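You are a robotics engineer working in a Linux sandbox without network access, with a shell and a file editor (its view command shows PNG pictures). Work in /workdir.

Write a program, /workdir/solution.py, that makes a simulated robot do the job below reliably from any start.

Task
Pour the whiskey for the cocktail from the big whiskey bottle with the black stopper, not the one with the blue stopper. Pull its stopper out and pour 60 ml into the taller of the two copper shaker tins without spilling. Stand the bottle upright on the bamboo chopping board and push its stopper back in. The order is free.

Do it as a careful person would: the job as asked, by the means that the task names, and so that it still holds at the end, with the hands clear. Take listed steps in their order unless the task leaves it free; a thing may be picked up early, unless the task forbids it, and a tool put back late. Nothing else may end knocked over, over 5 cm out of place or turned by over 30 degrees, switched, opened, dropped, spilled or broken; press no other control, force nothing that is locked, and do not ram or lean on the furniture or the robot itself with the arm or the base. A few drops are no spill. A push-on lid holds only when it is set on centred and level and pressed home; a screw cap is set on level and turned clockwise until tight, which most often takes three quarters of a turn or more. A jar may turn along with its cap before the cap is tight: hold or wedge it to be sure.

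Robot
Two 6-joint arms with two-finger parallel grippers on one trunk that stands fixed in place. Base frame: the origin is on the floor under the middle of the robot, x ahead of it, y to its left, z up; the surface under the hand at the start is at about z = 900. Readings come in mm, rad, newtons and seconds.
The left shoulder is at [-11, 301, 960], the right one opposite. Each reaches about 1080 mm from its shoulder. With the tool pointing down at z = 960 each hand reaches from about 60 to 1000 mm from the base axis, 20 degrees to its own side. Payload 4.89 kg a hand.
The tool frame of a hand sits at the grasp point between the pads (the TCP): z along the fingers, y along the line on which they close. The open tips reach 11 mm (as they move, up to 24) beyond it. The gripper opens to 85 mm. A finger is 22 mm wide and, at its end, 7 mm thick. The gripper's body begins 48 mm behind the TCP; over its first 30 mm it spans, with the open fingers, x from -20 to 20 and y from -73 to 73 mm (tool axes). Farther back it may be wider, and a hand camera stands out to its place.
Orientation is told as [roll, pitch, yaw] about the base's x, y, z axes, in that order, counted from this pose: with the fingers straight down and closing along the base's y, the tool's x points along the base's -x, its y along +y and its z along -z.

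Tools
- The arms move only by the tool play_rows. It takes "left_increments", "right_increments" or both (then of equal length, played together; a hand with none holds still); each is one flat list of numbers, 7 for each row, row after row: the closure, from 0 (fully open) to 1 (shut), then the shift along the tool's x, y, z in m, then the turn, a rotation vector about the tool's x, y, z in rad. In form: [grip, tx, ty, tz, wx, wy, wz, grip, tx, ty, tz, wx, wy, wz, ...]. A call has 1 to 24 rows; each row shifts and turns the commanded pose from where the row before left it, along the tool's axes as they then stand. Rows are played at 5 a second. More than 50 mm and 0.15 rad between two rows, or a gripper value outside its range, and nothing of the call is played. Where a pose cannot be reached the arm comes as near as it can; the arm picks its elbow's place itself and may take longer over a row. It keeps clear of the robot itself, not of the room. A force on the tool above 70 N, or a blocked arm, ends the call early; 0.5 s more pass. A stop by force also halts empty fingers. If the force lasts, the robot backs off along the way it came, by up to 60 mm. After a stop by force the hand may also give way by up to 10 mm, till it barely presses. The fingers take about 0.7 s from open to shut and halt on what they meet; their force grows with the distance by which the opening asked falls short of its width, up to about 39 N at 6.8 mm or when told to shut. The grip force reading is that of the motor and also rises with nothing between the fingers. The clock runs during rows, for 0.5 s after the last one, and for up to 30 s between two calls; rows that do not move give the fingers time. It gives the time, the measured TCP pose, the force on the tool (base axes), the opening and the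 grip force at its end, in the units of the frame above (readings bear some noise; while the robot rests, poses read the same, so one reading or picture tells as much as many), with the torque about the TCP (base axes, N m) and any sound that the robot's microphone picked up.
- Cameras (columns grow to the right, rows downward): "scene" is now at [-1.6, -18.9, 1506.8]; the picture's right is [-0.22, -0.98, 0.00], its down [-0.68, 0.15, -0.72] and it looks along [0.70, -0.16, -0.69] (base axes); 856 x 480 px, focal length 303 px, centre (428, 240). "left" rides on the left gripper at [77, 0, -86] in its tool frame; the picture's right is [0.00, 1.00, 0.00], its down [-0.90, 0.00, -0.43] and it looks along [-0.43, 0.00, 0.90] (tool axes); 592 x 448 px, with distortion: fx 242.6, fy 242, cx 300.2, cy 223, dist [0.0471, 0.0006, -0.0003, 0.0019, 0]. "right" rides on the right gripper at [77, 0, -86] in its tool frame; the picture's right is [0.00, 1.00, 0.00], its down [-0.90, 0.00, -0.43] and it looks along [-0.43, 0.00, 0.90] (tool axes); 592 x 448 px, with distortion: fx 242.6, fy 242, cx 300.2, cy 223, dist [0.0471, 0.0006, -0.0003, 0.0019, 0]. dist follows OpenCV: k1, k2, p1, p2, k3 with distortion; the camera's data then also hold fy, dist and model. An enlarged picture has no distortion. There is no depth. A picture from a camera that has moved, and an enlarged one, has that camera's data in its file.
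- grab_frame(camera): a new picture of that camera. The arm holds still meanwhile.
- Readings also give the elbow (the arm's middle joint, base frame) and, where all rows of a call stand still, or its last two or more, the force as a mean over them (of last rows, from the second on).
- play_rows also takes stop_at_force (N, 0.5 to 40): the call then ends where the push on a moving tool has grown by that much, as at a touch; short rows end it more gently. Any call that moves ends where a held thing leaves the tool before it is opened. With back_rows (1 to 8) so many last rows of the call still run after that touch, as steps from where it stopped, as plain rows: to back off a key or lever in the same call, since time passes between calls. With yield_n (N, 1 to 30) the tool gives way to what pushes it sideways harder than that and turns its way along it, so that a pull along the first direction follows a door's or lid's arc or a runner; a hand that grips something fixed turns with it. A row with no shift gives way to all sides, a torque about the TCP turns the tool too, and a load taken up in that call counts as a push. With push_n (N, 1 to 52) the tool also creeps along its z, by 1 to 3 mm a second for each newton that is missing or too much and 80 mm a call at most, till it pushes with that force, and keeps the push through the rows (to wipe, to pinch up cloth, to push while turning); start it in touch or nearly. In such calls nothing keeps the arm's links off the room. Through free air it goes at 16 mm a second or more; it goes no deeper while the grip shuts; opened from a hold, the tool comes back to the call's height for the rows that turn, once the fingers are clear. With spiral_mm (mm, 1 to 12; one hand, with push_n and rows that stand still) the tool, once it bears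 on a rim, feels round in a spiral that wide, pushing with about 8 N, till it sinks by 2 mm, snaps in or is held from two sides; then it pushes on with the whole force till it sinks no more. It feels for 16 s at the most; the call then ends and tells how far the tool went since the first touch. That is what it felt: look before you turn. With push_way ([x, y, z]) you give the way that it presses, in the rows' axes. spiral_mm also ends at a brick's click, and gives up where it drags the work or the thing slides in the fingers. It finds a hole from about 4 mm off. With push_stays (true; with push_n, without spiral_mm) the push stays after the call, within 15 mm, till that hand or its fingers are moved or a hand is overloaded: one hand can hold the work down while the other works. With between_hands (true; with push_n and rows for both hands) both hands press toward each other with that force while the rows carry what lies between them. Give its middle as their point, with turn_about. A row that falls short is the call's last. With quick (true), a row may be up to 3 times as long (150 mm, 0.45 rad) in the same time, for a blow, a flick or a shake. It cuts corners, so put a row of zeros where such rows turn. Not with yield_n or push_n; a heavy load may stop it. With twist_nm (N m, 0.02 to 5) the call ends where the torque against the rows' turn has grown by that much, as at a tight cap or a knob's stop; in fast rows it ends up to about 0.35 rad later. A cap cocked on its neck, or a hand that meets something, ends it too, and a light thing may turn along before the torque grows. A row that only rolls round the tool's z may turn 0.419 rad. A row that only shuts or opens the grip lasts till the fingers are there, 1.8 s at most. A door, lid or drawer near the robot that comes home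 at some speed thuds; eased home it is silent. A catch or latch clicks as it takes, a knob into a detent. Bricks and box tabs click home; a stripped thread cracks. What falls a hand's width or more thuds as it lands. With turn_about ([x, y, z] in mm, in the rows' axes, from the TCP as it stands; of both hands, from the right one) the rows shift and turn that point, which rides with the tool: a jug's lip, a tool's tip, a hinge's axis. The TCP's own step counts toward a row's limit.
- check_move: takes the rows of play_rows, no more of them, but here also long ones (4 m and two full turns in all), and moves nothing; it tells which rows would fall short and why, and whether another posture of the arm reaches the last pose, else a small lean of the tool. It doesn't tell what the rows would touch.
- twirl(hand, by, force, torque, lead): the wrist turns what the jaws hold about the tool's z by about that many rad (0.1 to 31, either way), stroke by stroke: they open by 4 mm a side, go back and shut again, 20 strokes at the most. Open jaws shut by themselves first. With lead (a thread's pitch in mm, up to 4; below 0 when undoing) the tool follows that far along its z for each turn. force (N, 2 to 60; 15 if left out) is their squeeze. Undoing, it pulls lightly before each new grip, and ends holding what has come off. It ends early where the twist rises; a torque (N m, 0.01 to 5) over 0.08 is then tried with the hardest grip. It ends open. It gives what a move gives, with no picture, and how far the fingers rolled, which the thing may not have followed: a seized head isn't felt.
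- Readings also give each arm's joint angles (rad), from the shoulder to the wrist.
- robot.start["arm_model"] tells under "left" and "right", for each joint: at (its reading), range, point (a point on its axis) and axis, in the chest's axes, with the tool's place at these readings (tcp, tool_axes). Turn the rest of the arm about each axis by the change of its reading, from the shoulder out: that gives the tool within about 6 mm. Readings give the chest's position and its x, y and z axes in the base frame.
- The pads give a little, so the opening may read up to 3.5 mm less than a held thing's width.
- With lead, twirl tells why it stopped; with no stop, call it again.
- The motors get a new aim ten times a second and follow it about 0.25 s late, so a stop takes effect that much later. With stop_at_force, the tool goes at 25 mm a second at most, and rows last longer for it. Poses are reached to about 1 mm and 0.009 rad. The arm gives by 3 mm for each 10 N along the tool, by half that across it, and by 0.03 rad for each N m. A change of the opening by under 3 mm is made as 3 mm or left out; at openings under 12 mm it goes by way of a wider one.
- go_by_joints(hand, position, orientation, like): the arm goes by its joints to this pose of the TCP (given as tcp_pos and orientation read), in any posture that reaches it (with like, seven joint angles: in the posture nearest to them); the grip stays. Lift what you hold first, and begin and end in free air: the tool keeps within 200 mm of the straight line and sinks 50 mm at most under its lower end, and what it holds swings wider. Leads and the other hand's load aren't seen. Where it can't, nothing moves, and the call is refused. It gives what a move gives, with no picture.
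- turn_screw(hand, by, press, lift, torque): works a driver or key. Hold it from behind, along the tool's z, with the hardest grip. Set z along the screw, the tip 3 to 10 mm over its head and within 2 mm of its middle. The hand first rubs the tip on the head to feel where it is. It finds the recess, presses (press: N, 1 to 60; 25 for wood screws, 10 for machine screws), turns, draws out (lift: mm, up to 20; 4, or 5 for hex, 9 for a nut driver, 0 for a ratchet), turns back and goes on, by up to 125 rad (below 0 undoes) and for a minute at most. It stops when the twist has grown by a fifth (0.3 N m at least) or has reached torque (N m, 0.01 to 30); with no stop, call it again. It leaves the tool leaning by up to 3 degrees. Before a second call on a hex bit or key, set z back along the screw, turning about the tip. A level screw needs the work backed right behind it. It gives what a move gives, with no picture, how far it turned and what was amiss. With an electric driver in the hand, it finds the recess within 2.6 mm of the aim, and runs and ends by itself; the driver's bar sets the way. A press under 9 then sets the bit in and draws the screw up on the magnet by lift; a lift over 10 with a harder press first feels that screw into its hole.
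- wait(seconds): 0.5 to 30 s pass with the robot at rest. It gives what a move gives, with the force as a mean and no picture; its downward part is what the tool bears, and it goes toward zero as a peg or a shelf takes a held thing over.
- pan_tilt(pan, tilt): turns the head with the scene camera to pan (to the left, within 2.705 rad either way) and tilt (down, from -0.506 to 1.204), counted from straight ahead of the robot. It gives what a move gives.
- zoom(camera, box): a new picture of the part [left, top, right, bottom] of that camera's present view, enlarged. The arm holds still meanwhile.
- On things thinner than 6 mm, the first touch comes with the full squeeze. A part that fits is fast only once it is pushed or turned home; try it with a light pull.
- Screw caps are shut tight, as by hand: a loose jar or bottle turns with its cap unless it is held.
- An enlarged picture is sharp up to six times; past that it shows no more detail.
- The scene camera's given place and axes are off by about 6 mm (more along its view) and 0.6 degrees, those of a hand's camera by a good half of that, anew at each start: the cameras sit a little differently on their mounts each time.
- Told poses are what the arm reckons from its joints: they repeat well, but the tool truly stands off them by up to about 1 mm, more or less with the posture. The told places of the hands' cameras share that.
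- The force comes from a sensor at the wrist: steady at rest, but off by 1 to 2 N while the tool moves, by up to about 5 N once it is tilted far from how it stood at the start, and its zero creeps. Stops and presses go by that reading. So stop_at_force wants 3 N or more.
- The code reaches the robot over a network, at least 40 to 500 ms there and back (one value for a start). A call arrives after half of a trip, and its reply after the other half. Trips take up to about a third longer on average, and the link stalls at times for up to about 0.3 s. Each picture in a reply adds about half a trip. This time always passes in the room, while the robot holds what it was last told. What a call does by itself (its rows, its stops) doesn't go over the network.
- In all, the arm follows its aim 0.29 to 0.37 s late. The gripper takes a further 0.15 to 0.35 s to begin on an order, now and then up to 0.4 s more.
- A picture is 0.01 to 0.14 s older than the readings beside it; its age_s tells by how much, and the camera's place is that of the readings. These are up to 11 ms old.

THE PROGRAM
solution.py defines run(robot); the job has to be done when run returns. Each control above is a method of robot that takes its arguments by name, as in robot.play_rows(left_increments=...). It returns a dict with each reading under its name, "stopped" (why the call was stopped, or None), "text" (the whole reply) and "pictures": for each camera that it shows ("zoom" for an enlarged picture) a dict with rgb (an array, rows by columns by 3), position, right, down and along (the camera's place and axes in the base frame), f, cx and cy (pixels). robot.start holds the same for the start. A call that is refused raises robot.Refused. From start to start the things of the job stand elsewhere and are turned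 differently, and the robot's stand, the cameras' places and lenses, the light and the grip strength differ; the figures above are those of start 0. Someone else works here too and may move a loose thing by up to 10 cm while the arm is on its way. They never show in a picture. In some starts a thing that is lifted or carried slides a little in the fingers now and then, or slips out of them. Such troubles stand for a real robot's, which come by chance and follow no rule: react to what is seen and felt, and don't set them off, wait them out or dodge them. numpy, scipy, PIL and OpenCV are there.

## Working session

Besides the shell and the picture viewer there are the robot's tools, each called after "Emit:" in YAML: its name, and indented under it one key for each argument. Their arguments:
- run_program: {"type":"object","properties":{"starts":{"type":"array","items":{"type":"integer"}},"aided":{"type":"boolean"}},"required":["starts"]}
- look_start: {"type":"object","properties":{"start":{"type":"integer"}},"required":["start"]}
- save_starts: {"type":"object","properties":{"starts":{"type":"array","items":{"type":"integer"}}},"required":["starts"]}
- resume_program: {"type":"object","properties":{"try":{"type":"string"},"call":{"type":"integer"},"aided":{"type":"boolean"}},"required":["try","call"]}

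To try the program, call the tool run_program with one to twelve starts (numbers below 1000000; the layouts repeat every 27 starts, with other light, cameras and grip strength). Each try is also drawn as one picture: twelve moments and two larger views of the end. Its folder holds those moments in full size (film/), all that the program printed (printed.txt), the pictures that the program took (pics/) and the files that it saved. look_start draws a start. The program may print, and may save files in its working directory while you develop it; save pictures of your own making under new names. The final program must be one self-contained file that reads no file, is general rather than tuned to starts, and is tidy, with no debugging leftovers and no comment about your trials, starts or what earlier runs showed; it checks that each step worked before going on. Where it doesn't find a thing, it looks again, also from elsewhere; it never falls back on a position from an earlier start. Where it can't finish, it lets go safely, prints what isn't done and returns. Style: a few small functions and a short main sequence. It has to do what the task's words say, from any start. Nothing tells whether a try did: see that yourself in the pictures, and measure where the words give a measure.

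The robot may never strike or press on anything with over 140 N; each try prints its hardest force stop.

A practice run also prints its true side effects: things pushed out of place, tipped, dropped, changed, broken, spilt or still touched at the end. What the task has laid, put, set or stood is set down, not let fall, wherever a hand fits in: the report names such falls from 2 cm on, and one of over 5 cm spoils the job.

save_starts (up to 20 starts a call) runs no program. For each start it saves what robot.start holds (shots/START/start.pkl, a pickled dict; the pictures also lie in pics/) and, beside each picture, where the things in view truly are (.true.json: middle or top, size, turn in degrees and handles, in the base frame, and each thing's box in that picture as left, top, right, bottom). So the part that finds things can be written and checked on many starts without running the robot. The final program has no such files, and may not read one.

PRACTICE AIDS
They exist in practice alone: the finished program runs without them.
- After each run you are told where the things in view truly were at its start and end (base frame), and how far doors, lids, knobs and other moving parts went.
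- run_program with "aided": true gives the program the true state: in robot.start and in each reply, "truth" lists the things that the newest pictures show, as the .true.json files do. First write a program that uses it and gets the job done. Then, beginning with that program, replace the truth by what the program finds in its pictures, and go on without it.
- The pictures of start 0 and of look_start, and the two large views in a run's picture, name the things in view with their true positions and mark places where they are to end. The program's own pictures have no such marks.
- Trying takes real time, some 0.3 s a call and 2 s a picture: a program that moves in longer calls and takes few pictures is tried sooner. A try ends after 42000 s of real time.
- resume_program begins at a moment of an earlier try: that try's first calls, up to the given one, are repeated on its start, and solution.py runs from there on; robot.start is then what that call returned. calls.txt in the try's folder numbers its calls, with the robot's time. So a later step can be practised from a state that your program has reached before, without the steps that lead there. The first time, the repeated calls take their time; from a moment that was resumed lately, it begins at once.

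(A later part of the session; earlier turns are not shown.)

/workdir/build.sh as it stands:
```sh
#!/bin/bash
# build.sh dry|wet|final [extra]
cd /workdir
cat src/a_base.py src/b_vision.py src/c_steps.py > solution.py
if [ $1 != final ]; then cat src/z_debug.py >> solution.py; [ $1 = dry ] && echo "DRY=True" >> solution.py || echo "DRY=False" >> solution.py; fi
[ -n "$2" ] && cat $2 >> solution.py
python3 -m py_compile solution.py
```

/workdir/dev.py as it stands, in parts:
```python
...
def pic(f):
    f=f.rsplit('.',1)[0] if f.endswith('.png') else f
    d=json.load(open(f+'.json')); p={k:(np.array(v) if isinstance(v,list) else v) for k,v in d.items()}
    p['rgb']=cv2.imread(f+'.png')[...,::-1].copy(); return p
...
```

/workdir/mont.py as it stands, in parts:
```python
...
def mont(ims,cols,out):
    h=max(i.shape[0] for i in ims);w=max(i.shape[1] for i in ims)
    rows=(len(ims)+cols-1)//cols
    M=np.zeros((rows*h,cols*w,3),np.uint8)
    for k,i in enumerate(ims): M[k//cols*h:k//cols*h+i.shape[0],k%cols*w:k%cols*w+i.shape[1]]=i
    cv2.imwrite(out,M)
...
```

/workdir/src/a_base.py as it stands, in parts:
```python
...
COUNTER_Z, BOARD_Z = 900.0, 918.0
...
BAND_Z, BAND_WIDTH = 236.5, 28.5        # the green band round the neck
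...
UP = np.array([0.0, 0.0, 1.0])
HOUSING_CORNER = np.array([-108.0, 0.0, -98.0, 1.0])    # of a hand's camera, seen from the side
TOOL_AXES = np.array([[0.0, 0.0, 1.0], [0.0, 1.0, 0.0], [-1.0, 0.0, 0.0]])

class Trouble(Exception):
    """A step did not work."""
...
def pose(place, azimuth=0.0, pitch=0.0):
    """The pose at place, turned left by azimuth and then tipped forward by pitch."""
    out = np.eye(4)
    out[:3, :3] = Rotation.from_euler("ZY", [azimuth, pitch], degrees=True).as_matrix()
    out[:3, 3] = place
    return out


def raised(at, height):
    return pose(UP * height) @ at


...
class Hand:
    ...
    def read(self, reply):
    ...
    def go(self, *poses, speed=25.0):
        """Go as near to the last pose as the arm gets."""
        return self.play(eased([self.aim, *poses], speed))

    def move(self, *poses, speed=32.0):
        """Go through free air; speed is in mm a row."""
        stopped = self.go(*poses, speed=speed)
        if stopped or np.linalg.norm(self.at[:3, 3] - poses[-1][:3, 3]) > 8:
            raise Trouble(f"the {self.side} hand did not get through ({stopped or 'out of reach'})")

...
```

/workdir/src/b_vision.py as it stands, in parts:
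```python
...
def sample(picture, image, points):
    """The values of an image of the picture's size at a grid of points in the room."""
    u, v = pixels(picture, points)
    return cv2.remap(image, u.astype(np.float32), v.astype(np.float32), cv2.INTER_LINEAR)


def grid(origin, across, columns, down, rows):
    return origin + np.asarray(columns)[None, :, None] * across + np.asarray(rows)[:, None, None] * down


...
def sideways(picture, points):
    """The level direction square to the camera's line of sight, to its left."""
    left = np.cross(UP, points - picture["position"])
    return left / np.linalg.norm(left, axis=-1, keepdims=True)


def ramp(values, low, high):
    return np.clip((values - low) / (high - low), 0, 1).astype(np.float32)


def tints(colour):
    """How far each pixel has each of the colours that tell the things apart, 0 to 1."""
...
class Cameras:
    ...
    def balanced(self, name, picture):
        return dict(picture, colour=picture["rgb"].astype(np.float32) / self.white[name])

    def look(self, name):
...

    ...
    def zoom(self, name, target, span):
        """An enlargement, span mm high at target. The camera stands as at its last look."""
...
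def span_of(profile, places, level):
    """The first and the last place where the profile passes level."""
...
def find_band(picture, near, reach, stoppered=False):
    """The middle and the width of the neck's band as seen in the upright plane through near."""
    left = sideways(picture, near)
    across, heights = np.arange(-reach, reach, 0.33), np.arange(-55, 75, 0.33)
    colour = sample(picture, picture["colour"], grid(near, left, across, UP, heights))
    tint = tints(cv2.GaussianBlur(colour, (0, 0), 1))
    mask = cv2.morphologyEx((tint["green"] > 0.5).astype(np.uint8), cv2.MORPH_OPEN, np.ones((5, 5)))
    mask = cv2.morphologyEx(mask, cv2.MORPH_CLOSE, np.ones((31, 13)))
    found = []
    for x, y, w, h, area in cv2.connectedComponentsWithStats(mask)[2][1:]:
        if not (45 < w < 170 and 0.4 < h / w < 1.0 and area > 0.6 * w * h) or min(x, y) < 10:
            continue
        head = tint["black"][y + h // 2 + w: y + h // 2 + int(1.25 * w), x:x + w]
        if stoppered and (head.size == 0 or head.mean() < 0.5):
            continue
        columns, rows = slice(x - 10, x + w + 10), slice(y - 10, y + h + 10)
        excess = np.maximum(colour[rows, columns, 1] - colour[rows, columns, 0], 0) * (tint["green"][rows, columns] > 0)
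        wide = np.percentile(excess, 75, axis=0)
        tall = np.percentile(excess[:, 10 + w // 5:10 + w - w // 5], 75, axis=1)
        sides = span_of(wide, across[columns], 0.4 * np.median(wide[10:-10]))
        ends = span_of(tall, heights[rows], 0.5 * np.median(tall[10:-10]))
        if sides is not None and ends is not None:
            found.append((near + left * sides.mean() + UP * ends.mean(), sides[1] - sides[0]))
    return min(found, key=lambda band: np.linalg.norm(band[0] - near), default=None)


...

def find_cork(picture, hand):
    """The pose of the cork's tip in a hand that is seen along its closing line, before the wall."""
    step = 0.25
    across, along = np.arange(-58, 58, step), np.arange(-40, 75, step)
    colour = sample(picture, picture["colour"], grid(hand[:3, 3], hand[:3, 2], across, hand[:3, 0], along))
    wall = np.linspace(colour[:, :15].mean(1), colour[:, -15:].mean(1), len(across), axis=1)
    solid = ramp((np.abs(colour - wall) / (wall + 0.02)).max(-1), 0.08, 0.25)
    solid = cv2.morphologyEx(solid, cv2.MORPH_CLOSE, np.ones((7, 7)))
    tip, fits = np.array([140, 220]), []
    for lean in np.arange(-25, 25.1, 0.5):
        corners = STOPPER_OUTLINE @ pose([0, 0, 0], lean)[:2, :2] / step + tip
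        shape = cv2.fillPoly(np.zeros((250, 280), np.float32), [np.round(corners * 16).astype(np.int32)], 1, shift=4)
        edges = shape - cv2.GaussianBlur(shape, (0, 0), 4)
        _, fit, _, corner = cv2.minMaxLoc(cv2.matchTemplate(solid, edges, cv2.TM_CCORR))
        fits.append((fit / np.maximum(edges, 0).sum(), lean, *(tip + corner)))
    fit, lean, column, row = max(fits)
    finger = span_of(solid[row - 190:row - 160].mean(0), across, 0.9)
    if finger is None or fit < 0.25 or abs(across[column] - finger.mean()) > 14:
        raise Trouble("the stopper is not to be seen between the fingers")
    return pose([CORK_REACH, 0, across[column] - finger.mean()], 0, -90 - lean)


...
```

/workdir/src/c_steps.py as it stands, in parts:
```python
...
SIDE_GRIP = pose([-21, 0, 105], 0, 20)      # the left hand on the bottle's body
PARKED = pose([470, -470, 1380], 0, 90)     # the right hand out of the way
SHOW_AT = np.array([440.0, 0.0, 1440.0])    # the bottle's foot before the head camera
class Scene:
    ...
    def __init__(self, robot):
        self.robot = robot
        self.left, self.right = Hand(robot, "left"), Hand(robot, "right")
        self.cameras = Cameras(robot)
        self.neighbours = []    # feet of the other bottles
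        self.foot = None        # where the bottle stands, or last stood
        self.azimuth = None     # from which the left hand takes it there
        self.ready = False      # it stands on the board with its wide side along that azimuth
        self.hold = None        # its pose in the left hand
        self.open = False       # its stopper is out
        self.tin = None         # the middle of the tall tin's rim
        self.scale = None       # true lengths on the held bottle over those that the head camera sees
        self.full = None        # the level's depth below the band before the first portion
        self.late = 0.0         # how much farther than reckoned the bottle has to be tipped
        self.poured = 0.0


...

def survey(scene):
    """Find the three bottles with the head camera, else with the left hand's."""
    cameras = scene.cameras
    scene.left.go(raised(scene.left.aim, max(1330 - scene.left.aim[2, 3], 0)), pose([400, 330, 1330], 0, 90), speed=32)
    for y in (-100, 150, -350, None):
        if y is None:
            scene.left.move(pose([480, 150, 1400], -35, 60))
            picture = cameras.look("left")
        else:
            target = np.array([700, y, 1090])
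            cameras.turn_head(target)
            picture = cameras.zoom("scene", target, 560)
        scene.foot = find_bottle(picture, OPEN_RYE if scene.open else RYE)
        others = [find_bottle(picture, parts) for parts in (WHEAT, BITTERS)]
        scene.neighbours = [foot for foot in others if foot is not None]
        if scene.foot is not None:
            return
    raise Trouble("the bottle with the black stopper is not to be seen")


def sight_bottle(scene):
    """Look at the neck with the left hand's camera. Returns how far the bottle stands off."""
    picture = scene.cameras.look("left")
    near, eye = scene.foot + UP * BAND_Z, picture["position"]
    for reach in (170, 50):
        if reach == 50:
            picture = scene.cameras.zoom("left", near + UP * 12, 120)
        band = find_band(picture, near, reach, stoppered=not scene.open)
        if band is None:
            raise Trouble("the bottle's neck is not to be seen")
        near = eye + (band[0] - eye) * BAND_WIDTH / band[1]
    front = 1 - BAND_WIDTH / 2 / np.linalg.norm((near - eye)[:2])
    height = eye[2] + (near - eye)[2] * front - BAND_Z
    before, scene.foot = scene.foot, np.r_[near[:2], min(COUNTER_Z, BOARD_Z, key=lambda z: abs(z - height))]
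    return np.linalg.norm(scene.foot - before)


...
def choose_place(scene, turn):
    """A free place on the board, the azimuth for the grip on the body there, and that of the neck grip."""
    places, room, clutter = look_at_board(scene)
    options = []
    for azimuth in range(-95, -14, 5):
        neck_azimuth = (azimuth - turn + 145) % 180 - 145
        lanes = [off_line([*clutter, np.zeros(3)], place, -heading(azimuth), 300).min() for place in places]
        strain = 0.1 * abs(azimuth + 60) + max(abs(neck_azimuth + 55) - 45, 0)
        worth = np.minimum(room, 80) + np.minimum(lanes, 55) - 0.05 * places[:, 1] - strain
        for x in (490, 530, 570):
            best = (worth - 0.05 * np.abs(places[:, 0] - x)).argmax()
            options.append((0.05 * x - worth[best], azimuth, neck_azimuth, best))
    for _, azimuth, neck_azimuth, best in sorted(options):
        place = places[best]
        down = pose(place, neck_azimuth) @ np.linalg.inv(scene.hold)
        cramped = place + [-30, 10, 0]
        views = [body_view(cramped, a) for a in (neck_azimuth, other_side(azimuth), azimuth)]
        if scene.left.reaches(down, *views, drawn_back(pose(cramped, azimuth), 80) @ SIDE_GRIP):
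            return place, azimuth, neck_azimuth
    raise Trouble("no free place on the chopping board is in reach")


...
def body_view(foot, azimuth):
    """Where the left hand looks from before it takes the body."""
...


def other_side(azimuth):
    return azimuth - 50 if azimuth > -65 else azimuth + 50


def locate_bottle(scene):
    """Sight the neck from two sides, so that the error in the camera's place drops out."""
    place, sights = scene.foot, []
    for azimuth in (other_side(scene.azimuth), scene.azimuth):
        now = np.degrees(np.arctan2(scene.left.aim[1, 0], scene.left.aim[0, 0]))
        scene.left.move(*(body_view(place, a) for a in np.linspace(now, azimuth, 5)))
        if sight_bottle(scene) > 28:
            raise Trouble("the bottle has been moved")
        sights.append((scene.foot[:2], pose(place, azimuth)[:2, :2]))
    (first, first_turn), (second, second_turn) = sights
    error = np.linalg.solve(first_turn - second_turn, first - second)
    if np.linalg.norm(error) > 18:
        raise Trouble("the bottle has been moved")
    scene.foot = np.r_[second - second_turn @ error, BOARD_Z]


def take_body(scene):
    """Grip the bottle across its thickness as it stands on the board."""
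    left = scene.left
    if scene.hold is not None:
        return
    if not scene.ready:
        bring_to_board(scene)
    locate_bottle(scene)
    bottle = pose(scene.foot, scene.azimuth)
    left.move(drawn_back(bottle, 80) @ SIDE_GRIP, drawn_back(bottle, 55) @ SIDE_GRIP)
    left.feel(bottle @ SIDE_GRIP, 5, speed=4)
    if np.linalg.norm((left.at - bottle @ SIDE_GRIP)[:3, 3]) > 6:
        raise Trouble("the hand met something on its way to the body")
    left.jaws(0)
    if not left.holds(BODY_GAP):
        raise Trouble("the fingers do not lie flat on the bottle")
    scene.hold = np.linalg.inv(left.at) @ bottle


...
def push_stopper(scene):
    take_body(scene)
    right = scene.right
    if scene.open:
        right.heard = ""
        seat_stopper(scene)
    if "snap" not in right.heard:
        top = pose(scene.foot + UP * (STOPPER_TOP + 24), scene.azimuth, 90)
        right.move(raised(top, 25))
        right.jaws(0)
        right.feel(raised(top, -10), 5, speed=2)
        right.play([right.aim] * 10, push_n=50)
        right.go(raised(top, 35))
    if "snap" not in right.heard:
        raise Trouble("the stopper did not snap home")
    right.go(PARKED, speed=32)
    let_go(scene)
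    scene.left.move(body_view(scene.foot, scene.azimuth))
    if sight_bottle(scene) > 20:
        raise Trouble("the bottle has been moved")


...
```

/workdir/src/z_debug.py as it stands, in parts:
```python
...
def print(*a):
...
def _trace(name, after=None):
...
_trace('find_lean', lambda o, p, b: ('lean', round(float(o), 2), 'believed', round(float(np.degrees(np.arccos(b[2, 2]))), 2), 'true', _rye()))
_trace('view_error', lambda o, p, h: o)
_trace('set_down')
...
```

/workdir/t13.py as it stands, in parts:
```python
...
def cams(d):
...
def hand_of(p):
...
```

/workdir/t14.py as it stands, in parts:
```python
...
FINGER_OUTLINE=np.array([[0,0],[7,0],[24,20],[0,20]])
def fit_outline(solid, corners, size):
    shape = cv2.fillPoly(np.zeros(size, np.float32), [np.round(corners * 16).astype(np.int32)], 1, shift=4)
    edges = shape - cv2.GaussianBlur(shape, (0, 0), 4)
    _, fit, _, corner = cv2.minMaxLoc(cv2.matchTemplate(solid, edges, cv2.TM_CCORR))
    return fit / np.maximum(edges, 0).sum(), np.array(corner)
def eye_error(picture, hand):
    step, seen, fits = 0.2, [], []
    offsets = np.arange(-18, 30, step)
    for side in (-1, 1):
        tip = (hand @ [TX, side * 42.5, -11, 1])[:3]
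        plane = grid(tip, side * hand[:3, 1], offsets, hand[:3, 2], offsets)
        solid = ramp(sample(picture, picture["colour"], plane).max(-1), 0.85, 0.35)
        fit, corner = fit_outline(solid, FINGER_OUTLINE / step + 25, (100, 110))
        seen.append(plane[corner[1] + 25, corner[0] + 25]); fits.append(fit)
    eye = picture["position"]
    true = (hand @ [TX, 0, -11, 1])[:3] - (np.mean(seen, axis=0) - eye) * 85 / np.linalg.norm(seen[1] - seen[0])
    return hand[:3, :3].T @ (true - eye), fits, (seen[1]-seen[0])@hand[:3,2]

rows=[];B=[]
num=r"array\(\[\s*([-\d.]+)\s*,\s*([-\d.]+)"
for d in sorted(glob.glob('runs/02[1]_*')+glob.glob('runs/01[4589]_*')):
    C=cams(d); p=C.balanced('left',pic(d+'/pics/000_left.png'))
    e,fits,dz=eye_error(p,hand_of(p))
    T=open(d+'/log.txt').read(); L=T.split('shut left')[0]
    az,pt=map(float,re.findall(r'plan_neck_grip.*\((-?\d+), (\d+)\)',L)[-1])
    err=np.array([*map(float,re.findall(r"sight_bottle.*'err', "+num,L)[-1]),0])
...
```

```bash
cd /workdir && cat > /tmp/t.py <<'E'
import sys; sys.path.insert(0,'/workdir')
from t13 import *
d='runs/021_start53'; C=cams(d); ims=[]
p=C.balanced('left',pic(f'{d}/pics/119_left.png'))
near=np.array([483.5,7.1,918+236.5])
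print(S.find_band(p,near,170,False))
left=S.sideways(p,near); across,heights=np.arange(-60,60,.33),np.arange(-55,75,.33)
colour=S.sample(p,p['colour'],S.grid(near,left,across,S.UP,heights)); t=S.tints(cv2.GaussianBlur(colour,(0,0),1))
mask=cv2.morphologyEx((t['green']>.5).astype(np.uint8),cv2.MORPH_OPEN,np.ones((5,5))); mask=cv2.morphologyEx(mask,cv2.MORPH_CLOSE,np.ones((31,13)))
print(cv2.connectedComponentsWithStats(mask)[2][1:])
ims+=[(np.clip(colour[::-1,:,::-1],0,1)*255).astype(np.uint8)]+[np.dstack([(x[::-1]*255).astype(np.uint8)]*3) for x in (t['green'],mask)]
mont(ims,3,'/tmp/m.png')
E
python3 /tmp/t.py
```

```text
None
[[ 158  170   69   49 2866]]
```

View /tmp/m.png

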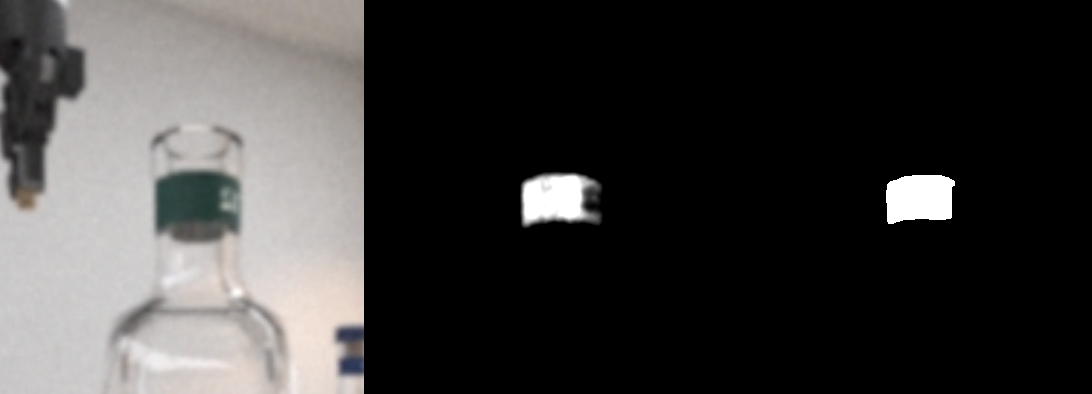

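```bash
cd /workdir && cp solution.py /tmp/old_sol.py && python3 - <<'E'
def sub(s,a,b):
    assert s.count(a)==1,(a,s.count(a)); return s.replace(a,b)
p='src/a_base.py'; s=open(p).read()
s=sub(s,"TOOL_AXES = np","FINGER_OUTLINE = np.array([[0, 0], [7, 0], [24, 20], [0, 20]])    # of a tip, as its hand's camera sees it\nTOOL_AXES = np")
open(p,'w').write(s)

p='src/b_vision.py'; s=open(p).read()
s=sub(s,"or min(x, y) < 10:","or x < 22 or y < 10:")
s=sub(s,"slice(x - 10, x + w + 10)","slice(x - 22, x + w + 22)")
s=sub(s,"excess[:, 10 + w // 5:10 + w - w // 5]","excess[:, 22 + w // 5:22 + w - w // 5]")
s=sub(s,"np.median(wide[10:-10])","np.median(wide[22:-22])")
s=sub(s,'''def find_cork(''','''def fit_outline(solid, corners, size):
    """How well a polygon, drawn in a patch of that size, fits at best, and the patch's column and row there."""
    shape = cv2.fillPoly(np.zeros(size, np.float32), [np.round(corners * 16).astype(np.int32)], 1, shift=4)
    edges = shape - cv2.GaussianBlur(shape, (0, 0), 4)
    _, fit, _, place = cv2.minMaxLoc(cv2.matchTemplate(solid, edges, cv2.TM_CCORR))
    return fit / np.maximum(edges, 0).sum(), *place


def find_eye_error(picture, hand):
    """How far an open hand's camera sits off its told place, in the hand's axes, from the fingertips; or None."""
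    step, middle, tips = 0.2, (hand @ [8, 0, -11, 1])[:3], []
    offsets = np.arange(-18, 30, step)
    for outward in (-hand[:3, 1], hand[:3, 1]):
        plane = grid(middle + outward * 42.5, outward, offsets, hand[:3, 2], offsets)
        solid = ramp(sample(picture, picture["colour"], plane).max(-1), 0.85, 0.35)
        fit, column, row = fit_outline(solid, FINGER_OUTLINE / step + 25, (100, 110))
        if fit < 0.25:
            return None
        tips.append(plane[row + 25, column + 25])
    _, gap, skew = (tips[1] - tips[0]) @ hand[:3, :3]
    eye = middle - (np.mean(tips, axis=0) - picture["position"]) * 85 / gap
    return (eye - picture["position"]) @ hand[:3, :3] if abs(skew) < 1.2 else None


def find_cork(''')
old=s[s.index("        shape = cv2.fillPoly(np.zeros((250, 280)"):s.index("    finger = span_of(solid")]
s=sub(s,old,'''        fits.append((*fit_outline(solid, corners, (250, 280)), lean))
    fit, *corner, lean = max(fits)
    column, row = tip + corner
''')
open(p,'w').write(s)

p='src/c_steps.py'; s=open(p).read()
s=sub(s,"        self.neighbours = []","        self.eye_error = np.zeros(3)    # of the left hand's camera, in the hand's axes\n        self.neighbours = []")
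s=sub(s,"PARKED = pose(","ASIDE = pose([400, 330, 1330], 0, 90)       # the left hand out of the way\nPARKED = pose(")
s=sub(s,'''def survey(scene):''','''def check_eye(scene):
    """Take the left hand aside and find where its camera truly sits."""
    left = scene.left
    left.go(raised(left.aim, max(ASIDE[2, 3] - left.aim[2, 3], 0)), ASIDE, speed=32)
    for azimuth in (0, 25, -25):
        left.move(pose(ASIDE[:3, 3], azimuth, 90))
        error = find_eye_error(scene.cameras.look("left"), left.at)
        if error is not None:
            scene.eye_error = error
            return


def survey(scene):''')
s=sub(s,"    scene.left.go(raised(scene.left.aim, max(1330 - scene.left.aim[2, 3], 0)), pose([400, 330, 1330], 0, 90), speed=32)\n","")
s=sub(s,"    survey(scene)\n","    check_eye(scene)\n    survey(scene)\n")
s=sub(s,"    height = eye[2] + (near - eye)[2] * front - BAND_Z\n    before, scene.foot = scene.foot, np.r_[near[:2], min(COUNTER_Z, BOARD_Z, key=lambda z: abs(z - height))]\n",
"    x, y, z = eye + (near - eye) * [1, 1, front] + scene.left.at[:3, :3] @ scene.eye_error - UP * BAND_Z\n    before, scene.foot = scene.foot, np.array([x, y, min(COUNTER_Z, BOARD_Z, key=lambda top: abs(top - z))])\n")
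s=sub(s,"for a in (neck_azimuth, other_side(azimuth), azimuth)]","for a in (neck_azimuth, azimuth)]")
old=s[s.index("def other_side"):s.index("def take_body")]
s=sub(s,old,'''def locate_bottle(scene):
    """Go round the bottle on the board to its narrow side and sight it from there."""
    now = np.degrees(np.arctan2(scene.left.aim[1, 0], scene.left.aim[0, 0]))
    scene.left.move(*(body_view(scene.foot, azimuth) for azimuth in np.linspace(now, scene.azimuth, 5)))
    if sight_bottle(scene) > 28:
        raise Trouble("the bottle has been moved")
    scene.foot[2] = BOARD_Z


''')
s=sub(s,'''    scene.left.move(body_view(scene.foot, scene.azimuth))
    if sight_bottle(scene) > 20:
        raise Trouble("the bottle has been moved")
''','''    locate_bottle(scene)
''')
open(p,'w').write(s)
p='src/z_debug.py'; s=open(p).read()
s=sub(s,"_trace('view_error'","_trace('find_eye_error', lambda o, p, h: o)\n_trace('view_error'")
open(p,'w').write(s)
E
./build.sh final && python3 /tmp/t.py | head -1 && python3 t12.py && cat > /tmp/t2.py <<'E'
import sys; sys.path.insert(0,'/workdir')
from t13 import *
import types
O=types.ModuleType('O'); exec(open('/tmp/old_sol.py').read().split('# ======== development')[0],O.__dict__)
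for d in sorted(glob.glob('runs/021_start[679]*')):
    C=cams(d); p=C.balanced('left',pic(d+'/pics/000_left.png')); print(d,S.find_eye_error(p,hand_of(p)),end=' ')
    f=sorted(glob.glob(d+'/pics/*zoom.png'))[-2]; p=C.balanced('scene',pic(f)); place=np.array([430.,-200,1410]); x,y,z=place-p['position']
    H=S.pose(place,np.degrees(np.arctan2(y,x)),np.degrees(np.arctan2(-z,np.hypot(x,y))))@S.pose([0,0,0],-90,90)
    print(abs(S.find_cork(p,H)-O.find_cork(p,H)).max())
E
python3 /tmp/t2.py
```

```text
(array([ 487.83,    9.41, 1164.24]), np.float64(27.119925063579792))
runs/014_start12/pics/164_left.png both none
runs/014_start12/pics/185_left.png both none
518
runs/021_start60 [ 1.95 -1.27 -2.65] 0.0
runs/021_start67 [-8.17  1.09 -8.67] 0.0
runs/021_start71 [-8.7  -0.22 -1.74] 0.0
runs/021_start77 [-1.8   0.2  -0.25] 0.0
runs/021_start98 [-0.67  1.91 -0.37] 0.0
```

```bash
cd /workdir && ./build.sh dry
```

```text
(no output)
```

Emit:
run_program:
  starts: [67,53,57,58,59,61,62,63,64,65]
  aided: true

```text
start 67: the program ran to its end; ended at 262 s after 139 calls; force stops 0; side effects: none; picture: runs/022_start67/film.png
truly, at the start (base frame, mm): rye whiskey bottle middle [840.0, -114.0, 1029.0], turned 85.0 degrees; large copper shaker tin middle [450.0, -285.0, 988.0], turned -125.0 degrees; chopping board top [578.0, 93.0, 918.0], turned 88.0 degrees; bitters cap middle [620.0, -195.0, 1062.0], turned 112.0 degrees; part-peeled orange middle [591.0, 138.0, 955.0], turned 90.0 degrees; half-lifted orange peel middle [618.0, 113.0, 968.0], turned 90.0 degrees
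truly, at the end (base frame, mm): rye whiskey bottle middle [494.0, 12.0, 1047.0], turned 115.0 degrees; large copper shaker tin middle [450.0, -285.0, 988.0], turned -125.0 degrees; chopping board top [578.0, 93.0, 918.0], turned 88.0 degrees; cork stopper middle [494.0, 12.0, 1176.0], turned 116.0 degrees; part-peeled orange middle [591.0, 138.0, 955.0], turned 90.0 degrees; half-lifted orange peel middle [618.0, 113.0, 968.0], turned 90.0 degrees; bamboo chopping board middle [578.0, 93.0, 909.0], turned 88.0 degrees; orange peel middle [651.0, 102.0, 923.0]; torn orange end middle [532.0, -117.0, 917.0], turned 90.0 degrees; bitters cap middle [620.0, -195.0, 1062.0], turned 112.0 degrees; bitters bottle middle [620.0, -195.0, 984.0], turned 112.0 degrees; small copper shaker tin middle [475.0, -615.0, 964.0], turned 90.0 degrees; tall copper jigger middle [600.0, -565.0, 961.0], turned 90.0 degrees
truly, parts that move: syrup pump slides from 0 (shut) to 13 (open) mm: -0 at the start, -0 to -0 on the way, -0 at the end
Trouble: the cork did not find the mouth
END poured 0.4 heard snap ([494.0, 12.0, 1176.0], 0)

start 53: the program ran to its end; ended at 250 s after 133 calls; force stops 0; side effects: none; picture: runs/022_start53/film.png
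truly, at the start (base frame, mm): rye whiskey bottle middle [846.0, -81.0, 1029.0], turned 160.0 degrees; large copper shaker tin middle [500.0, -239.0, 988.0], turned 157.0 degrees; chopping board top [578.0, 92.0, 918.0], turned 88.0 degrees; bitters cap middle [620.0, -196.0, 1062.0], turned 112.0 degrees; bitters bottle middle [620.0, -196.0, 984.0], turned 112.0 degrees; torn orange end middle [532.0, -117.0, 917.0], turned 90.0 degrees; cork stopper middle [804.0, -259.0, 1158.0], turned 142.0 degrees; gilt glass mug middle [636.0, -394.0, 946.0], turned 18.0 degrees; part-peeled orange middle [591.0, 137.0, 955.0], turned 90.0 degrees
truly, at the end (base frame, mm): rye whiskey bottle middle [481.0, 5.0, 1047.0], turned 119.0 degrees; large copper shaker tin middle [500.0, -239.0, 988.0], turned 157.0 degrees; chopping board top [578.0, 92.0, 918.0], turned 88.0 degrees; cork stopper middle [481.0, 5.0, 1176.0], turned 120.0 degrees; part-peeled orange middle [591.0, 137.0, 955.0], turned 90.0 degrees; half-lifted orange peel middle [618.0, 113.0, 968.0], turned 90.0 degrees; bamboo chopping board middle [578.0, 92.0, 909.0], turned 88.0 degrees; orange peel middle [651.0, 102.0, 923.0]; bitters cap middle [620.0, -196.0, 1062.0], turned 112.0 degrees; bitters bottle middle [620.0, -196.0, 984.0], turned 112.0 degrees; small copper shaker tin middle [475.0, -615.0, 964.0], turned 90.0 degrees; tall copper jigger middle [600.0, -565.0, 961.0], turned 90.0 degrees
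truly, parts that move: syrup pump slides from 0 (shut) to 13 (open) mm: -0 at the start, -0 to -0 on the way, -0 at the end
Trouble: the cork did not find the mouth
END poured 0.4 heard snap ([481.0, 5.0, 1176.0], 0)

start 57: the program ran to its end; ended at 212 s after 109 calls; force stops 0; side effects: none; picture: runs/022_start57/film.png
truly, at the start (base frame, mm): rye whiskey bottle middle [650.0, -139.0, 1029.0], turned 129.0 degrees; large copper shaker tin middle [389.0, -133.0, 988.0], turned 74.0 degrees; chopping board top [528.0, 143.0, 918.0], turned 88.0 degrees; bitters cap middle [570.0, -145.0, 1062.0], turned 112.0 degrees; cork stopper middle [650.0, -139.0, 1158.0], turned 129.0 degrees; half-lifted orange peel middle [568.0, 163.0, 968.0], turned 90.0 degrees; part-peeled orange middle [541.0, 187.0, 955.0], turned 90.0 degrees; bamboo chopping board middle [528.0, 143.0, 909.0], turned 88.0 degrees; bitters bottle middle [570.0, -145.0, 984.0], turned 112.0 degrees
truly, at the end (base frame, mm): rye whiskey bottle middle [487.0, 38.0, 1047.0], turned 120.0 degrees; large copper shaker tin middle [389.0, -133.0, 988.0], turned 74.0 degrees; cork stopper middle [487.0, 38.0, 1176.0], turned 120.0 degrees; part-peeled orange middle [541.0, 188.0, 955.0], turned 90.0 degrees; half-lifted orange peel middle [568.0, 163.0, 968.0], turned 90.0 degrees; bamboo chopping board middle [528.0, 143.0, 909.0], turned 88.0 degrees; orange peel middle [601.0, 152.0, 923.0]; torn orange end middle [482.0, -67.0, 917.0], turned 90.0 degrees; bitters cap middle [570.0, -145.0, 1062.0], turned 112.0 degrees; bitters bottle middle [570.0, -145.0, 984.0], turned 112.0 degrees; tall copper jigger middle [550.0, -515.0, 961.0], turned 90.0 degrees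; black muddler middle [540.0, -625.0, 1004.0], turned 90.0 degrees; small copper shaker tin middle [425.0, -565.0, 964.0], turned 90.0 degrees; cork stopper middle [754.0, -208.0, 1158.0], turned 142.0 degrees
truly, parts that move: syrup pump slides from 0 (shut) to 13 (open) mm: -0 at the start, -0 to -0 on the way, -0 at the end
END poured 2.8 heard snap ([487.0, 38.0, 1176.0], 0)

start 58: the program ran to its end; ended at 217 s after 127 calls; force stops 0; side effects: none; picture: runs/022_start58/film.png
truly, at the start (base frame, mm): rye whiskey bottle middle [765.0, -95.0, 1029.0], turned -178.0 degrees; large copper shaker tin middle [468.0, -236.0, 988.0], turned 107.0 degrees; chopping board top [578.0, 143.0, 918.0], turned 88.0 degrees; bitters cap middle [620.0, -145.0, 1062.0], turned 112.0 degrees; part-peeled orange middle [591.0, 188.0, 955.0], turned 90.0 degrees; half-lifted orange peel middle [618.0, 163.0, 968.0], turned 90.0 degrees; bamboo chopping board middle [578.0, 143.0, 909.0], turned 88.0 degrees; torn orange end middle [532.0, -67.0, 917.0], turned 90.0 degrees
truly, at the end (base frame, mm): rye whiskey bottle middle [487.0, 44.0, 1047.0], turned 145.0 degrees; large copper shaker tin middle [468.0, -236.0, 988.0], turned 107.0 degrees; chopping board top [578.0, 143.0, 918.0], turned 88.0 degrees; cork stopper middle [487.0, 44.0, 1176.0], turned 145.0 degrees; part-peeled orange middle [591.0, 188.0, 955.0], turned 90.0 degrees; half-lifted orange peel middle [618.0, 163.0, 968.0], turned 90.0 degrees; bamboo chopping board middle [578.0, 143.0, 909.0], turned 88.0 degrees; torn orange end middle [532.0, -67.0, 917.0], turned 90.0 degrees; orange peel middle [651.0, 152.0, 923.0]; bitters cap middle [620.0, -145.0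, 1062.0], turned 112.0 degrees; bitters bottle middle [620.0, -145.0, 984.0], turned 112.0 degrees; small copper shaker tin middle [475.0, -565.0, 964.0], turned 90.0 degrees; tall copper jigger middle [600.0, -515.0, 961.0], turned 90.0 degrees; black muddler middle [590.0, -625.0, 1004.0], turned 90.0 degrees
truly, parts that move: syrup pump slides from 0 (shut) to 13 (open) mm: -0 at the start, -0 to -0 on the way, -0 at the end
END poured -0.4 heard snap ([487.0, 44.0, 1176.0], 0)

start 59: the program ran to its end; ended at 309 s after 145 calls; force stops 0; side effects: none; picture: runs/022_start59/film.png
truly, at the start (base frame, mm): rye whiskey bottle middle [767.0, -93.0, 1029.0], turned 177.0 degrees; large copper shaker tin middle [470.0, -189.0, 988.0], turned 19.0 degrees; chopping board top [578.0, 142.0, 918.0], turned 88.0 degrees; bitters cap middle [620.0, -146.0, 1062.0], turned 112.0 degrees; bitters bottle middle [620.0, -146.0, 984.0], turned 112.0 degrees; part-peeled orange middle [591.0, 187.0, 955.0], turned 90.0 degrees; half-lifted orange peel middle [618.0, 163.0, 968.0], turned 90.0 degrees; gilt rocks glass middle [485.0, -450.0, 946.0], turned 110.0 degrees; cork stopper middle [767.0, -93.0, 1158.0], turned 177.0 degrees; cork stopper middle [804.0, -209.0, 1158.0], turned 142.0 degrees; gilt glass mug middle [636.0, -344.0, 946.0], turned 18.0 degrees; bamboo chopping board middle [578.0, 142.0, 909.0], turned 88.0 degrees; torn orange end middle [532.0, -67.0, 917.0], turned 90.0 degrees
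truly, at the end (base frame, mm): rye whiskey bottle middle [492.0, 65.0, 1047.0], turned 120.0 degrees; large copper shaker tin middle [470.0, -189.0, 988.0], turned 19.0 degrees; chopping board top [578.0, 142.0, 918.0], turned 88.0 degrees; cork stopper middle [492.0, 65.0, 1176.0], turned 129.0 degrees; part-peeled orange middle [591.0, 187.0, 955.0], turned 90.0 degrees; half-lifted orange peel middle [618.0, 163.0, 968.0], turned 90.0 degrees; bamboo chopping board middle [578.0, 142.0, 909.0], turned 88.0 degrees; orange peel middle [651.0, 151.0, 923.0]; torn orange end middle [532.0, -67.0, 917.0], turned 90.0 degrees; bitters cap middle [620.0, -146.0, 1062.0], turned 112.0 degrees; bitters bottle middle [620.0, -146.0, 984.0], turned 112.0 degrees; small copper shaker tin middle [475.0, -565.0, 964.0], turned 90.0 degrees; tall copper jigger middle [600.0, -515.0, 961.0], turned 90.0 degrees; black muddler middle [590.0, -625.0, 1004.0], turned 90.0 degrees; gilt rocks glass middle [485.0, -450.0, 946.0], turned 110.0 degrees
truly, parts that move: syrup pump slides from 0 (shut) to 13 (open) mm: -0 at the start, -0 to -0 on the way, -0 at the end
Trouble: the cork did not find the mouth
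END poured -1.0 heard snap ([492.0, 65.0, 1176.0], 0)

start 61: the program ran to its end; ended at 243 s after 132 calls; force stops 0; side effects: none; picture: runs/022_start61/film.png
truly, at the start (base frame, mm): rye whiskey bottle middle [801.0, -79.0, 1029.0], turned -166.0 degrees; large copper shaker tin middle [446.0, -289.0, 988.0], turned 166.0 degrees; chopping board top [528.0, 142.0, 918.0], turned 88.0 degrees; bitters cap middle [570.0, -146.0, 1062.0], turned 112.0 degrees; half-lifted orange peel middle [568.0, 163.0, 968.0], turned 90.0 degrees; bitters bottle middle [570.0, -146.0, 984.0], turned 112.0 degrees; cork stopper middle [754.0, -209.0, 1158.0], turned 142.0 degrees; part-peeled orange middle [541.0, 187.0, 955.0], turned 90.0 degrees; gilt rocks glass middle [435.0, -450.0, 946.0], turned 110.0 degrees; gilt glass mug middle [586.0, -344.0, 946.0], turned 18.0 degrees; torn orange end middle [482.0, -67.0, 917.0], turned 90.0 degrees; bamboo chopping board middle [528.0, 142.0, 909.0], turned 88.0 degrees; orange peel middle [601.0, 151.0, 923.0]; tall copper jigger middle [550.0, -515.0, 961.0], turned 90.0 degrees; small copper shaker tin middle [425.0, -565.0, 964.0], turned 90.0 degrees
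truly, at the end (base frame, mm): rye whiskey bottle middle [482.0, 55.0, 1047.0], turned 149.0 degrees; large copper shaker tin middle [446.0, -289.0, 988.0], turned 166.0 degrees; cork stopper middle [482.0, 55.0, 1176.0], turned 143.0 degrees; part-peeled orange middle [541.0, 187.0, 955.0], turned 90.0 degrees; half-lifted orange peel middle [568.0, 163.0, 968.0], turned 90.0 degrees; bamboo chopping board middle [528.0, 142.0, 909.0], turned 88.0 degrees; torn orange end middle [482.0, -67.0, 917.0], turned 90.0 degrees; orange peel middle [601.0, 152.0, 923.0]; bitters cap middle [570.0, -146.0, 1062.0], turned 112.0 degrees; bitters bottle middle [570.0, -146.0, 984.0], turned 112.0 degrees; tall copper jigger middle [550.0, -515.0, 961.0], turned 90.0 degrees; black muddler middle [540.0, -625.0, 1004.0], turned 90.0 degrees; small copper shaker tin middle [425.0, -565.0, 964.0], turned 90.0 degrees; cork stopper middle [754.0, -209.0, 1158.0], turned 142.0 degrees
truly, parts that move: syrup pump slides from 0 (shut) to 13 (open) mm: -0 at the start, -0 to -0 on the way, -0 at the end
END poured -1.6 heard snap ([482.0, 55.0, 1176.0], 0)

start 62: the program ran to its end; ended at 235 s after 124 calls; force stops 0; side effects: none; picture: runs/022_start62/film.png
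truly, at the start (base frame, mm): rye whiskey bottle middle [650.0, -139.0, 1029.0], turned 129.0 degrees; large copper shaker tin middle [447.0, -226.0, 988.0], turned 90.0 degrees; chopping board top [528.0, 143.0, 918.0], turned 88.0 degrees; cork stopper middle [650.0, -139.0, 1158.0], turned 129.0 degrees; bitters cap middle [570.0, -145.0, 1062.0], turned 112.0 degrees; half-lifted orange peel middle [568.0, 163.0, 968.0], turned 90.0 degrees; part-peeled orange middle [541.0, 187.0, 955.0], turned 90.0 degrees; cork stopper middle [754.0, -208.0, 1158.0], turned 142.0 degrees; torn orange end middle [482.0, -67.0, 917.0], turned 90.0 degrees
truly, at the end (base frame, mm): rye whiskey bottle middle [486.0, 61.0, 1047.0], turned 115.0 degrees; large copper shaker tin middle [447.0, -226.0, 988.0], turned 90.0 degrees; cork stopper middle [486.0, 61.0, 1176.0], turned 115.0 degrees; part-peeled orange middle [541.0, 187.0, 955.0], turned 90.0 degrees; half-lifted orange peel middle [568.0, 163.0, 968.0], turned 90.0 degrees; bamboo chopping board middle [528.0, 143.0, 909.0], turned 88.0 degrees; orange peel middle [601.0, 152.0, 923.0]; torn orange end middle [482.0, -67.0, 917.0], turned 90.0 degrees; bitters cap middle [570.0, -145.0, 1062.0], turned 112.0 degrees; bitters bottle middle [570.0, -145.0, 984.0], turned 112.0 degrees; tall copper jigger middle [550.0, -515.0, 961.0], turned 90.0 degrees; black muddler middle [540.0, -625.0, 1004.0], turned 90.0 degrees; small copper shaker tin middle [425.0, -565.0, 964.0], turned 90.0 degrees; cork stopper middle [754.0, -208.0, 1158.0], turned 142.0 degrees
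truly, parts that move: syrup pump slides from 0 (shut) to 13 (open) mm: -0 at the start, -0 to -0 on the way, -0 at the end
END poured 0.1 heard snap ([486.0, 61.0, 1176.0], 0)

start 63: the program ran to its end; ended at 278 s after 127 calls; force stops 0; side effects: none; picture: runs/022_start63/film.png
truly, at the start (base frame, mm): rye whiskey bottle middle [776.0, 48.0, 1029.0], turned 55.0 degrees; large copper shaker tin middle [431.0, -141.0, 988.0], turned -22.0 degrees; chopping board top [528.0, 193.0, 918.0], turned 88.0 degrees; bitters cap middle [570.0, -95.0, 1062.0], turned 112.0 degrees; part-peeled orange middle [541.0, 237.0, 955.0], turned 90.0 degrees; half-lifted orange peel middle [568.0, 213.0, 968.0], turned 90.0 degrees; bamboo chopping board middle [528.0, 193.0, 909.0], turned 88.0 degrees; orange peel middle [601.0, 202.0, 923.0]; bitters bottle middle [570.0, -95.0, 984.0], turned 112.0 degrees; cork stopper middle [754.0, -158.0, 1158.0], turned 142.0 degrees; cork stopper middle [776.0, 48.0, 1158.0], turned 55.0 degrees
truly, at the end (base frame, mm): rye whiskey bottle middle [461.0, 110.0, 1047.0], turned 101.0 degrees; large copper shaker tin middle [431.0, -141.0, 988.0], turned -22.0 degrees; chopping board top [528.0, 193.0, 918.0], turned 88.0 degrees; cork stopper middle [461.0, 110.0, 1176.0], turned 103.0 degrees; half-lifted orange peel middle [568.0, 213.0, 968.0], turned 90.0 degrees; bamboo chopping board middle [528.0, 193.0, 909.0], turned 88.0 degrees; orange peel middle [601.0, 202.0, 923.0]; bitters cap middle [570.0, -95.0, 1062.0], turned 112.0 degrees; bitters bottle middle [570.0, -95.0, 984.0], turned 112.0 degrees; black muddler middle [540.0, -575.0, 1004.0], turned 90.0 degrees; small copper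 shaker tin middle [425.0, -515.0, 964.0], turned 90.0 degrees; tall copper jigger middle [550.0, -465.0, 961.0], turned 90.0 degrees
END poured -0.8 heard snap ([461.0, 110.0, 1176.0], 0)

start 64: the program ran to its end; ended at 294 s after 168 calls; force stops 0; side effects: none; picture: runs/022_start64/film.png
truly, at the start (base frame, mm): rye whiskey bottle middle [846.0, -5.0, 1029.0], turned 66.0 degrees; large copper shaker tin middle [459.0, -274.0, 988.0], turned -137.0 degrees; chopping board top [578.0, 143.0, 918.0], turned 88.0 degrees; bitters cap middle [620.0, -145.0, 1062.0], turned 112.0 degrees; part-peeled orange middle [591.0, 188.0, 955.0], turned 90.0 degrees; half-lifted orange peel middle [618.0, 163.0, 968.0], turned 90.0 degrees
truly, at the end (base frame, mm): rye whiskey bottle middle [487.0, 53.0, 1047.0], turned 120.0 degrees; large copper shaker tin middle [459.0, -274.0, 988.0], turned -137.0 degrees; chopping board top [578.0, 143.0, 918.0], turned 88.0 degrees; cork stopper middle [487.0, 53.0, 1176.0], turned 129.0 degrees; part-peeled orange middle [591.0, 188.0, 955.0], turned 90.0 degrees; half-lifted orange peel middle [618.0, 163.0, 968.0], turned 90.0 degrees; bamboo chopping board middle [578.0, 143.0, 909.0], turned 88.0 degrees; orange peel middle [651.0, 152.0, 923.0]; torn orange end middle [532.0, -67.0, 917.0], turned 90.0 degrees; bitters cap middle [620.0, -145.0, 1062.0], turned 112.0 degrees; bitters bottle middle [620.0, -145.0, 984.0], turned 112.0 degrees; small copper shaker tin middle [475.0, -565.0, 964.0], turned 90.0 degrees; tall copper jigger middle [600.0, -515.0, 961.0], turned 90.0 degrees; black muddler middle [590.0, -625.0, 1004.0], turned 90.0 degrees
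truly, parts that move: syrup pump slides from 0 (shut) to 13 (open) mm: -0 at the start, -0 to -0 on the way, -0 at the end
Trouble: the bottle has been moved
END poured 0.4 heard snap ([487.0, 53.0, 1176.0], 0)

start 65: the program ran to its end; ended at 219 s after 119 calls; force stops 0; side effects: none; picture: runs/022_start65/film.png
truly, at the start (base frame, mm): rye whiskey bottle middle [838.0, -49.0, 1029.0], turned -107.0 degrees; large copper shaker tin middle [493.0, -171.0, 988.0], turned -64.0 degrees; chopping board top [578.0, 143.0, 918.0], turned 88.0 degrees; bitters cap middle [620.0, -145.0, 1062.0], turned 112.0 degrees; bitters bottle middle [620.0, -145.0, 984.0], turned 112.0 degrees; part-peeled orange middle [591.0, 188.0, 955.0], turned 90.0 degrees; half-lifted orange peel middle [618.0, 163.0, 968.0], turned 90.0 degrees; cork stopper middle [804.0, -208.0, 1158.0], turned 142.0 degrees; gilt rocks glass middle [485.0, -450.0, 946.0], turned 110.0 degrees; torn orange end middle [532.0, -67.0, 917.0], turned 90.0 degrees; gilt glass mug middle [637.0, -344.0, 946.0], turned 18.0 degrees; bamboo chopping board middle [578.0, 143.0, 909.0], turned 88.0 degrees
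truly, at the end (base frame, mm): rye whiskey bottle middle [484.0, 50.0, 1047.0], turned -75.0 degrees; large copper shaker tin middle [493.0, -171.0, 988.0], turned -64.0 degrees; chopping board top [578.0, 143.0, 918.0], turned 88.0 degrees; cork stopper middle [484.0, 50.0, 1176.0], turned -75.0 degrees; part-peeled orange middle [591.0, 188.0, 955.0], turned 90.0 degrees; half-lifted orange peel middle [618.0, 163.0, 968.0], turned 90.0 degrees; bamboo chopping board middle [578.0, 143.0, 909.0], turned 88.0 degrees; orange peel middle [651.0, 152.0, 923.0]; bitters cap middle [620.0, -145.0, 1062.0], turned 112.0 degrees; bitters bottle middle [620.0, -145.0, 984.0], turned 112.0 degrees; small copper shaker tin middle [475.0, -565.0, 964.0], turned 90.0 degrees; tall copper jigger middle [600.0, -515.0, 961.0], turned 90.0 degrees; black muddler middle [590.0, -625.0, 1004.0], turned 90.0 degrees
truly, parts that move: syrup pump slides from 0 (shut) to 13 (open) mm: -0 at the start, -0 to -0 on the way, -0 at the end
END poured -0.3 heard snap ([484.0, 50.0, 1176.0], 0)
```

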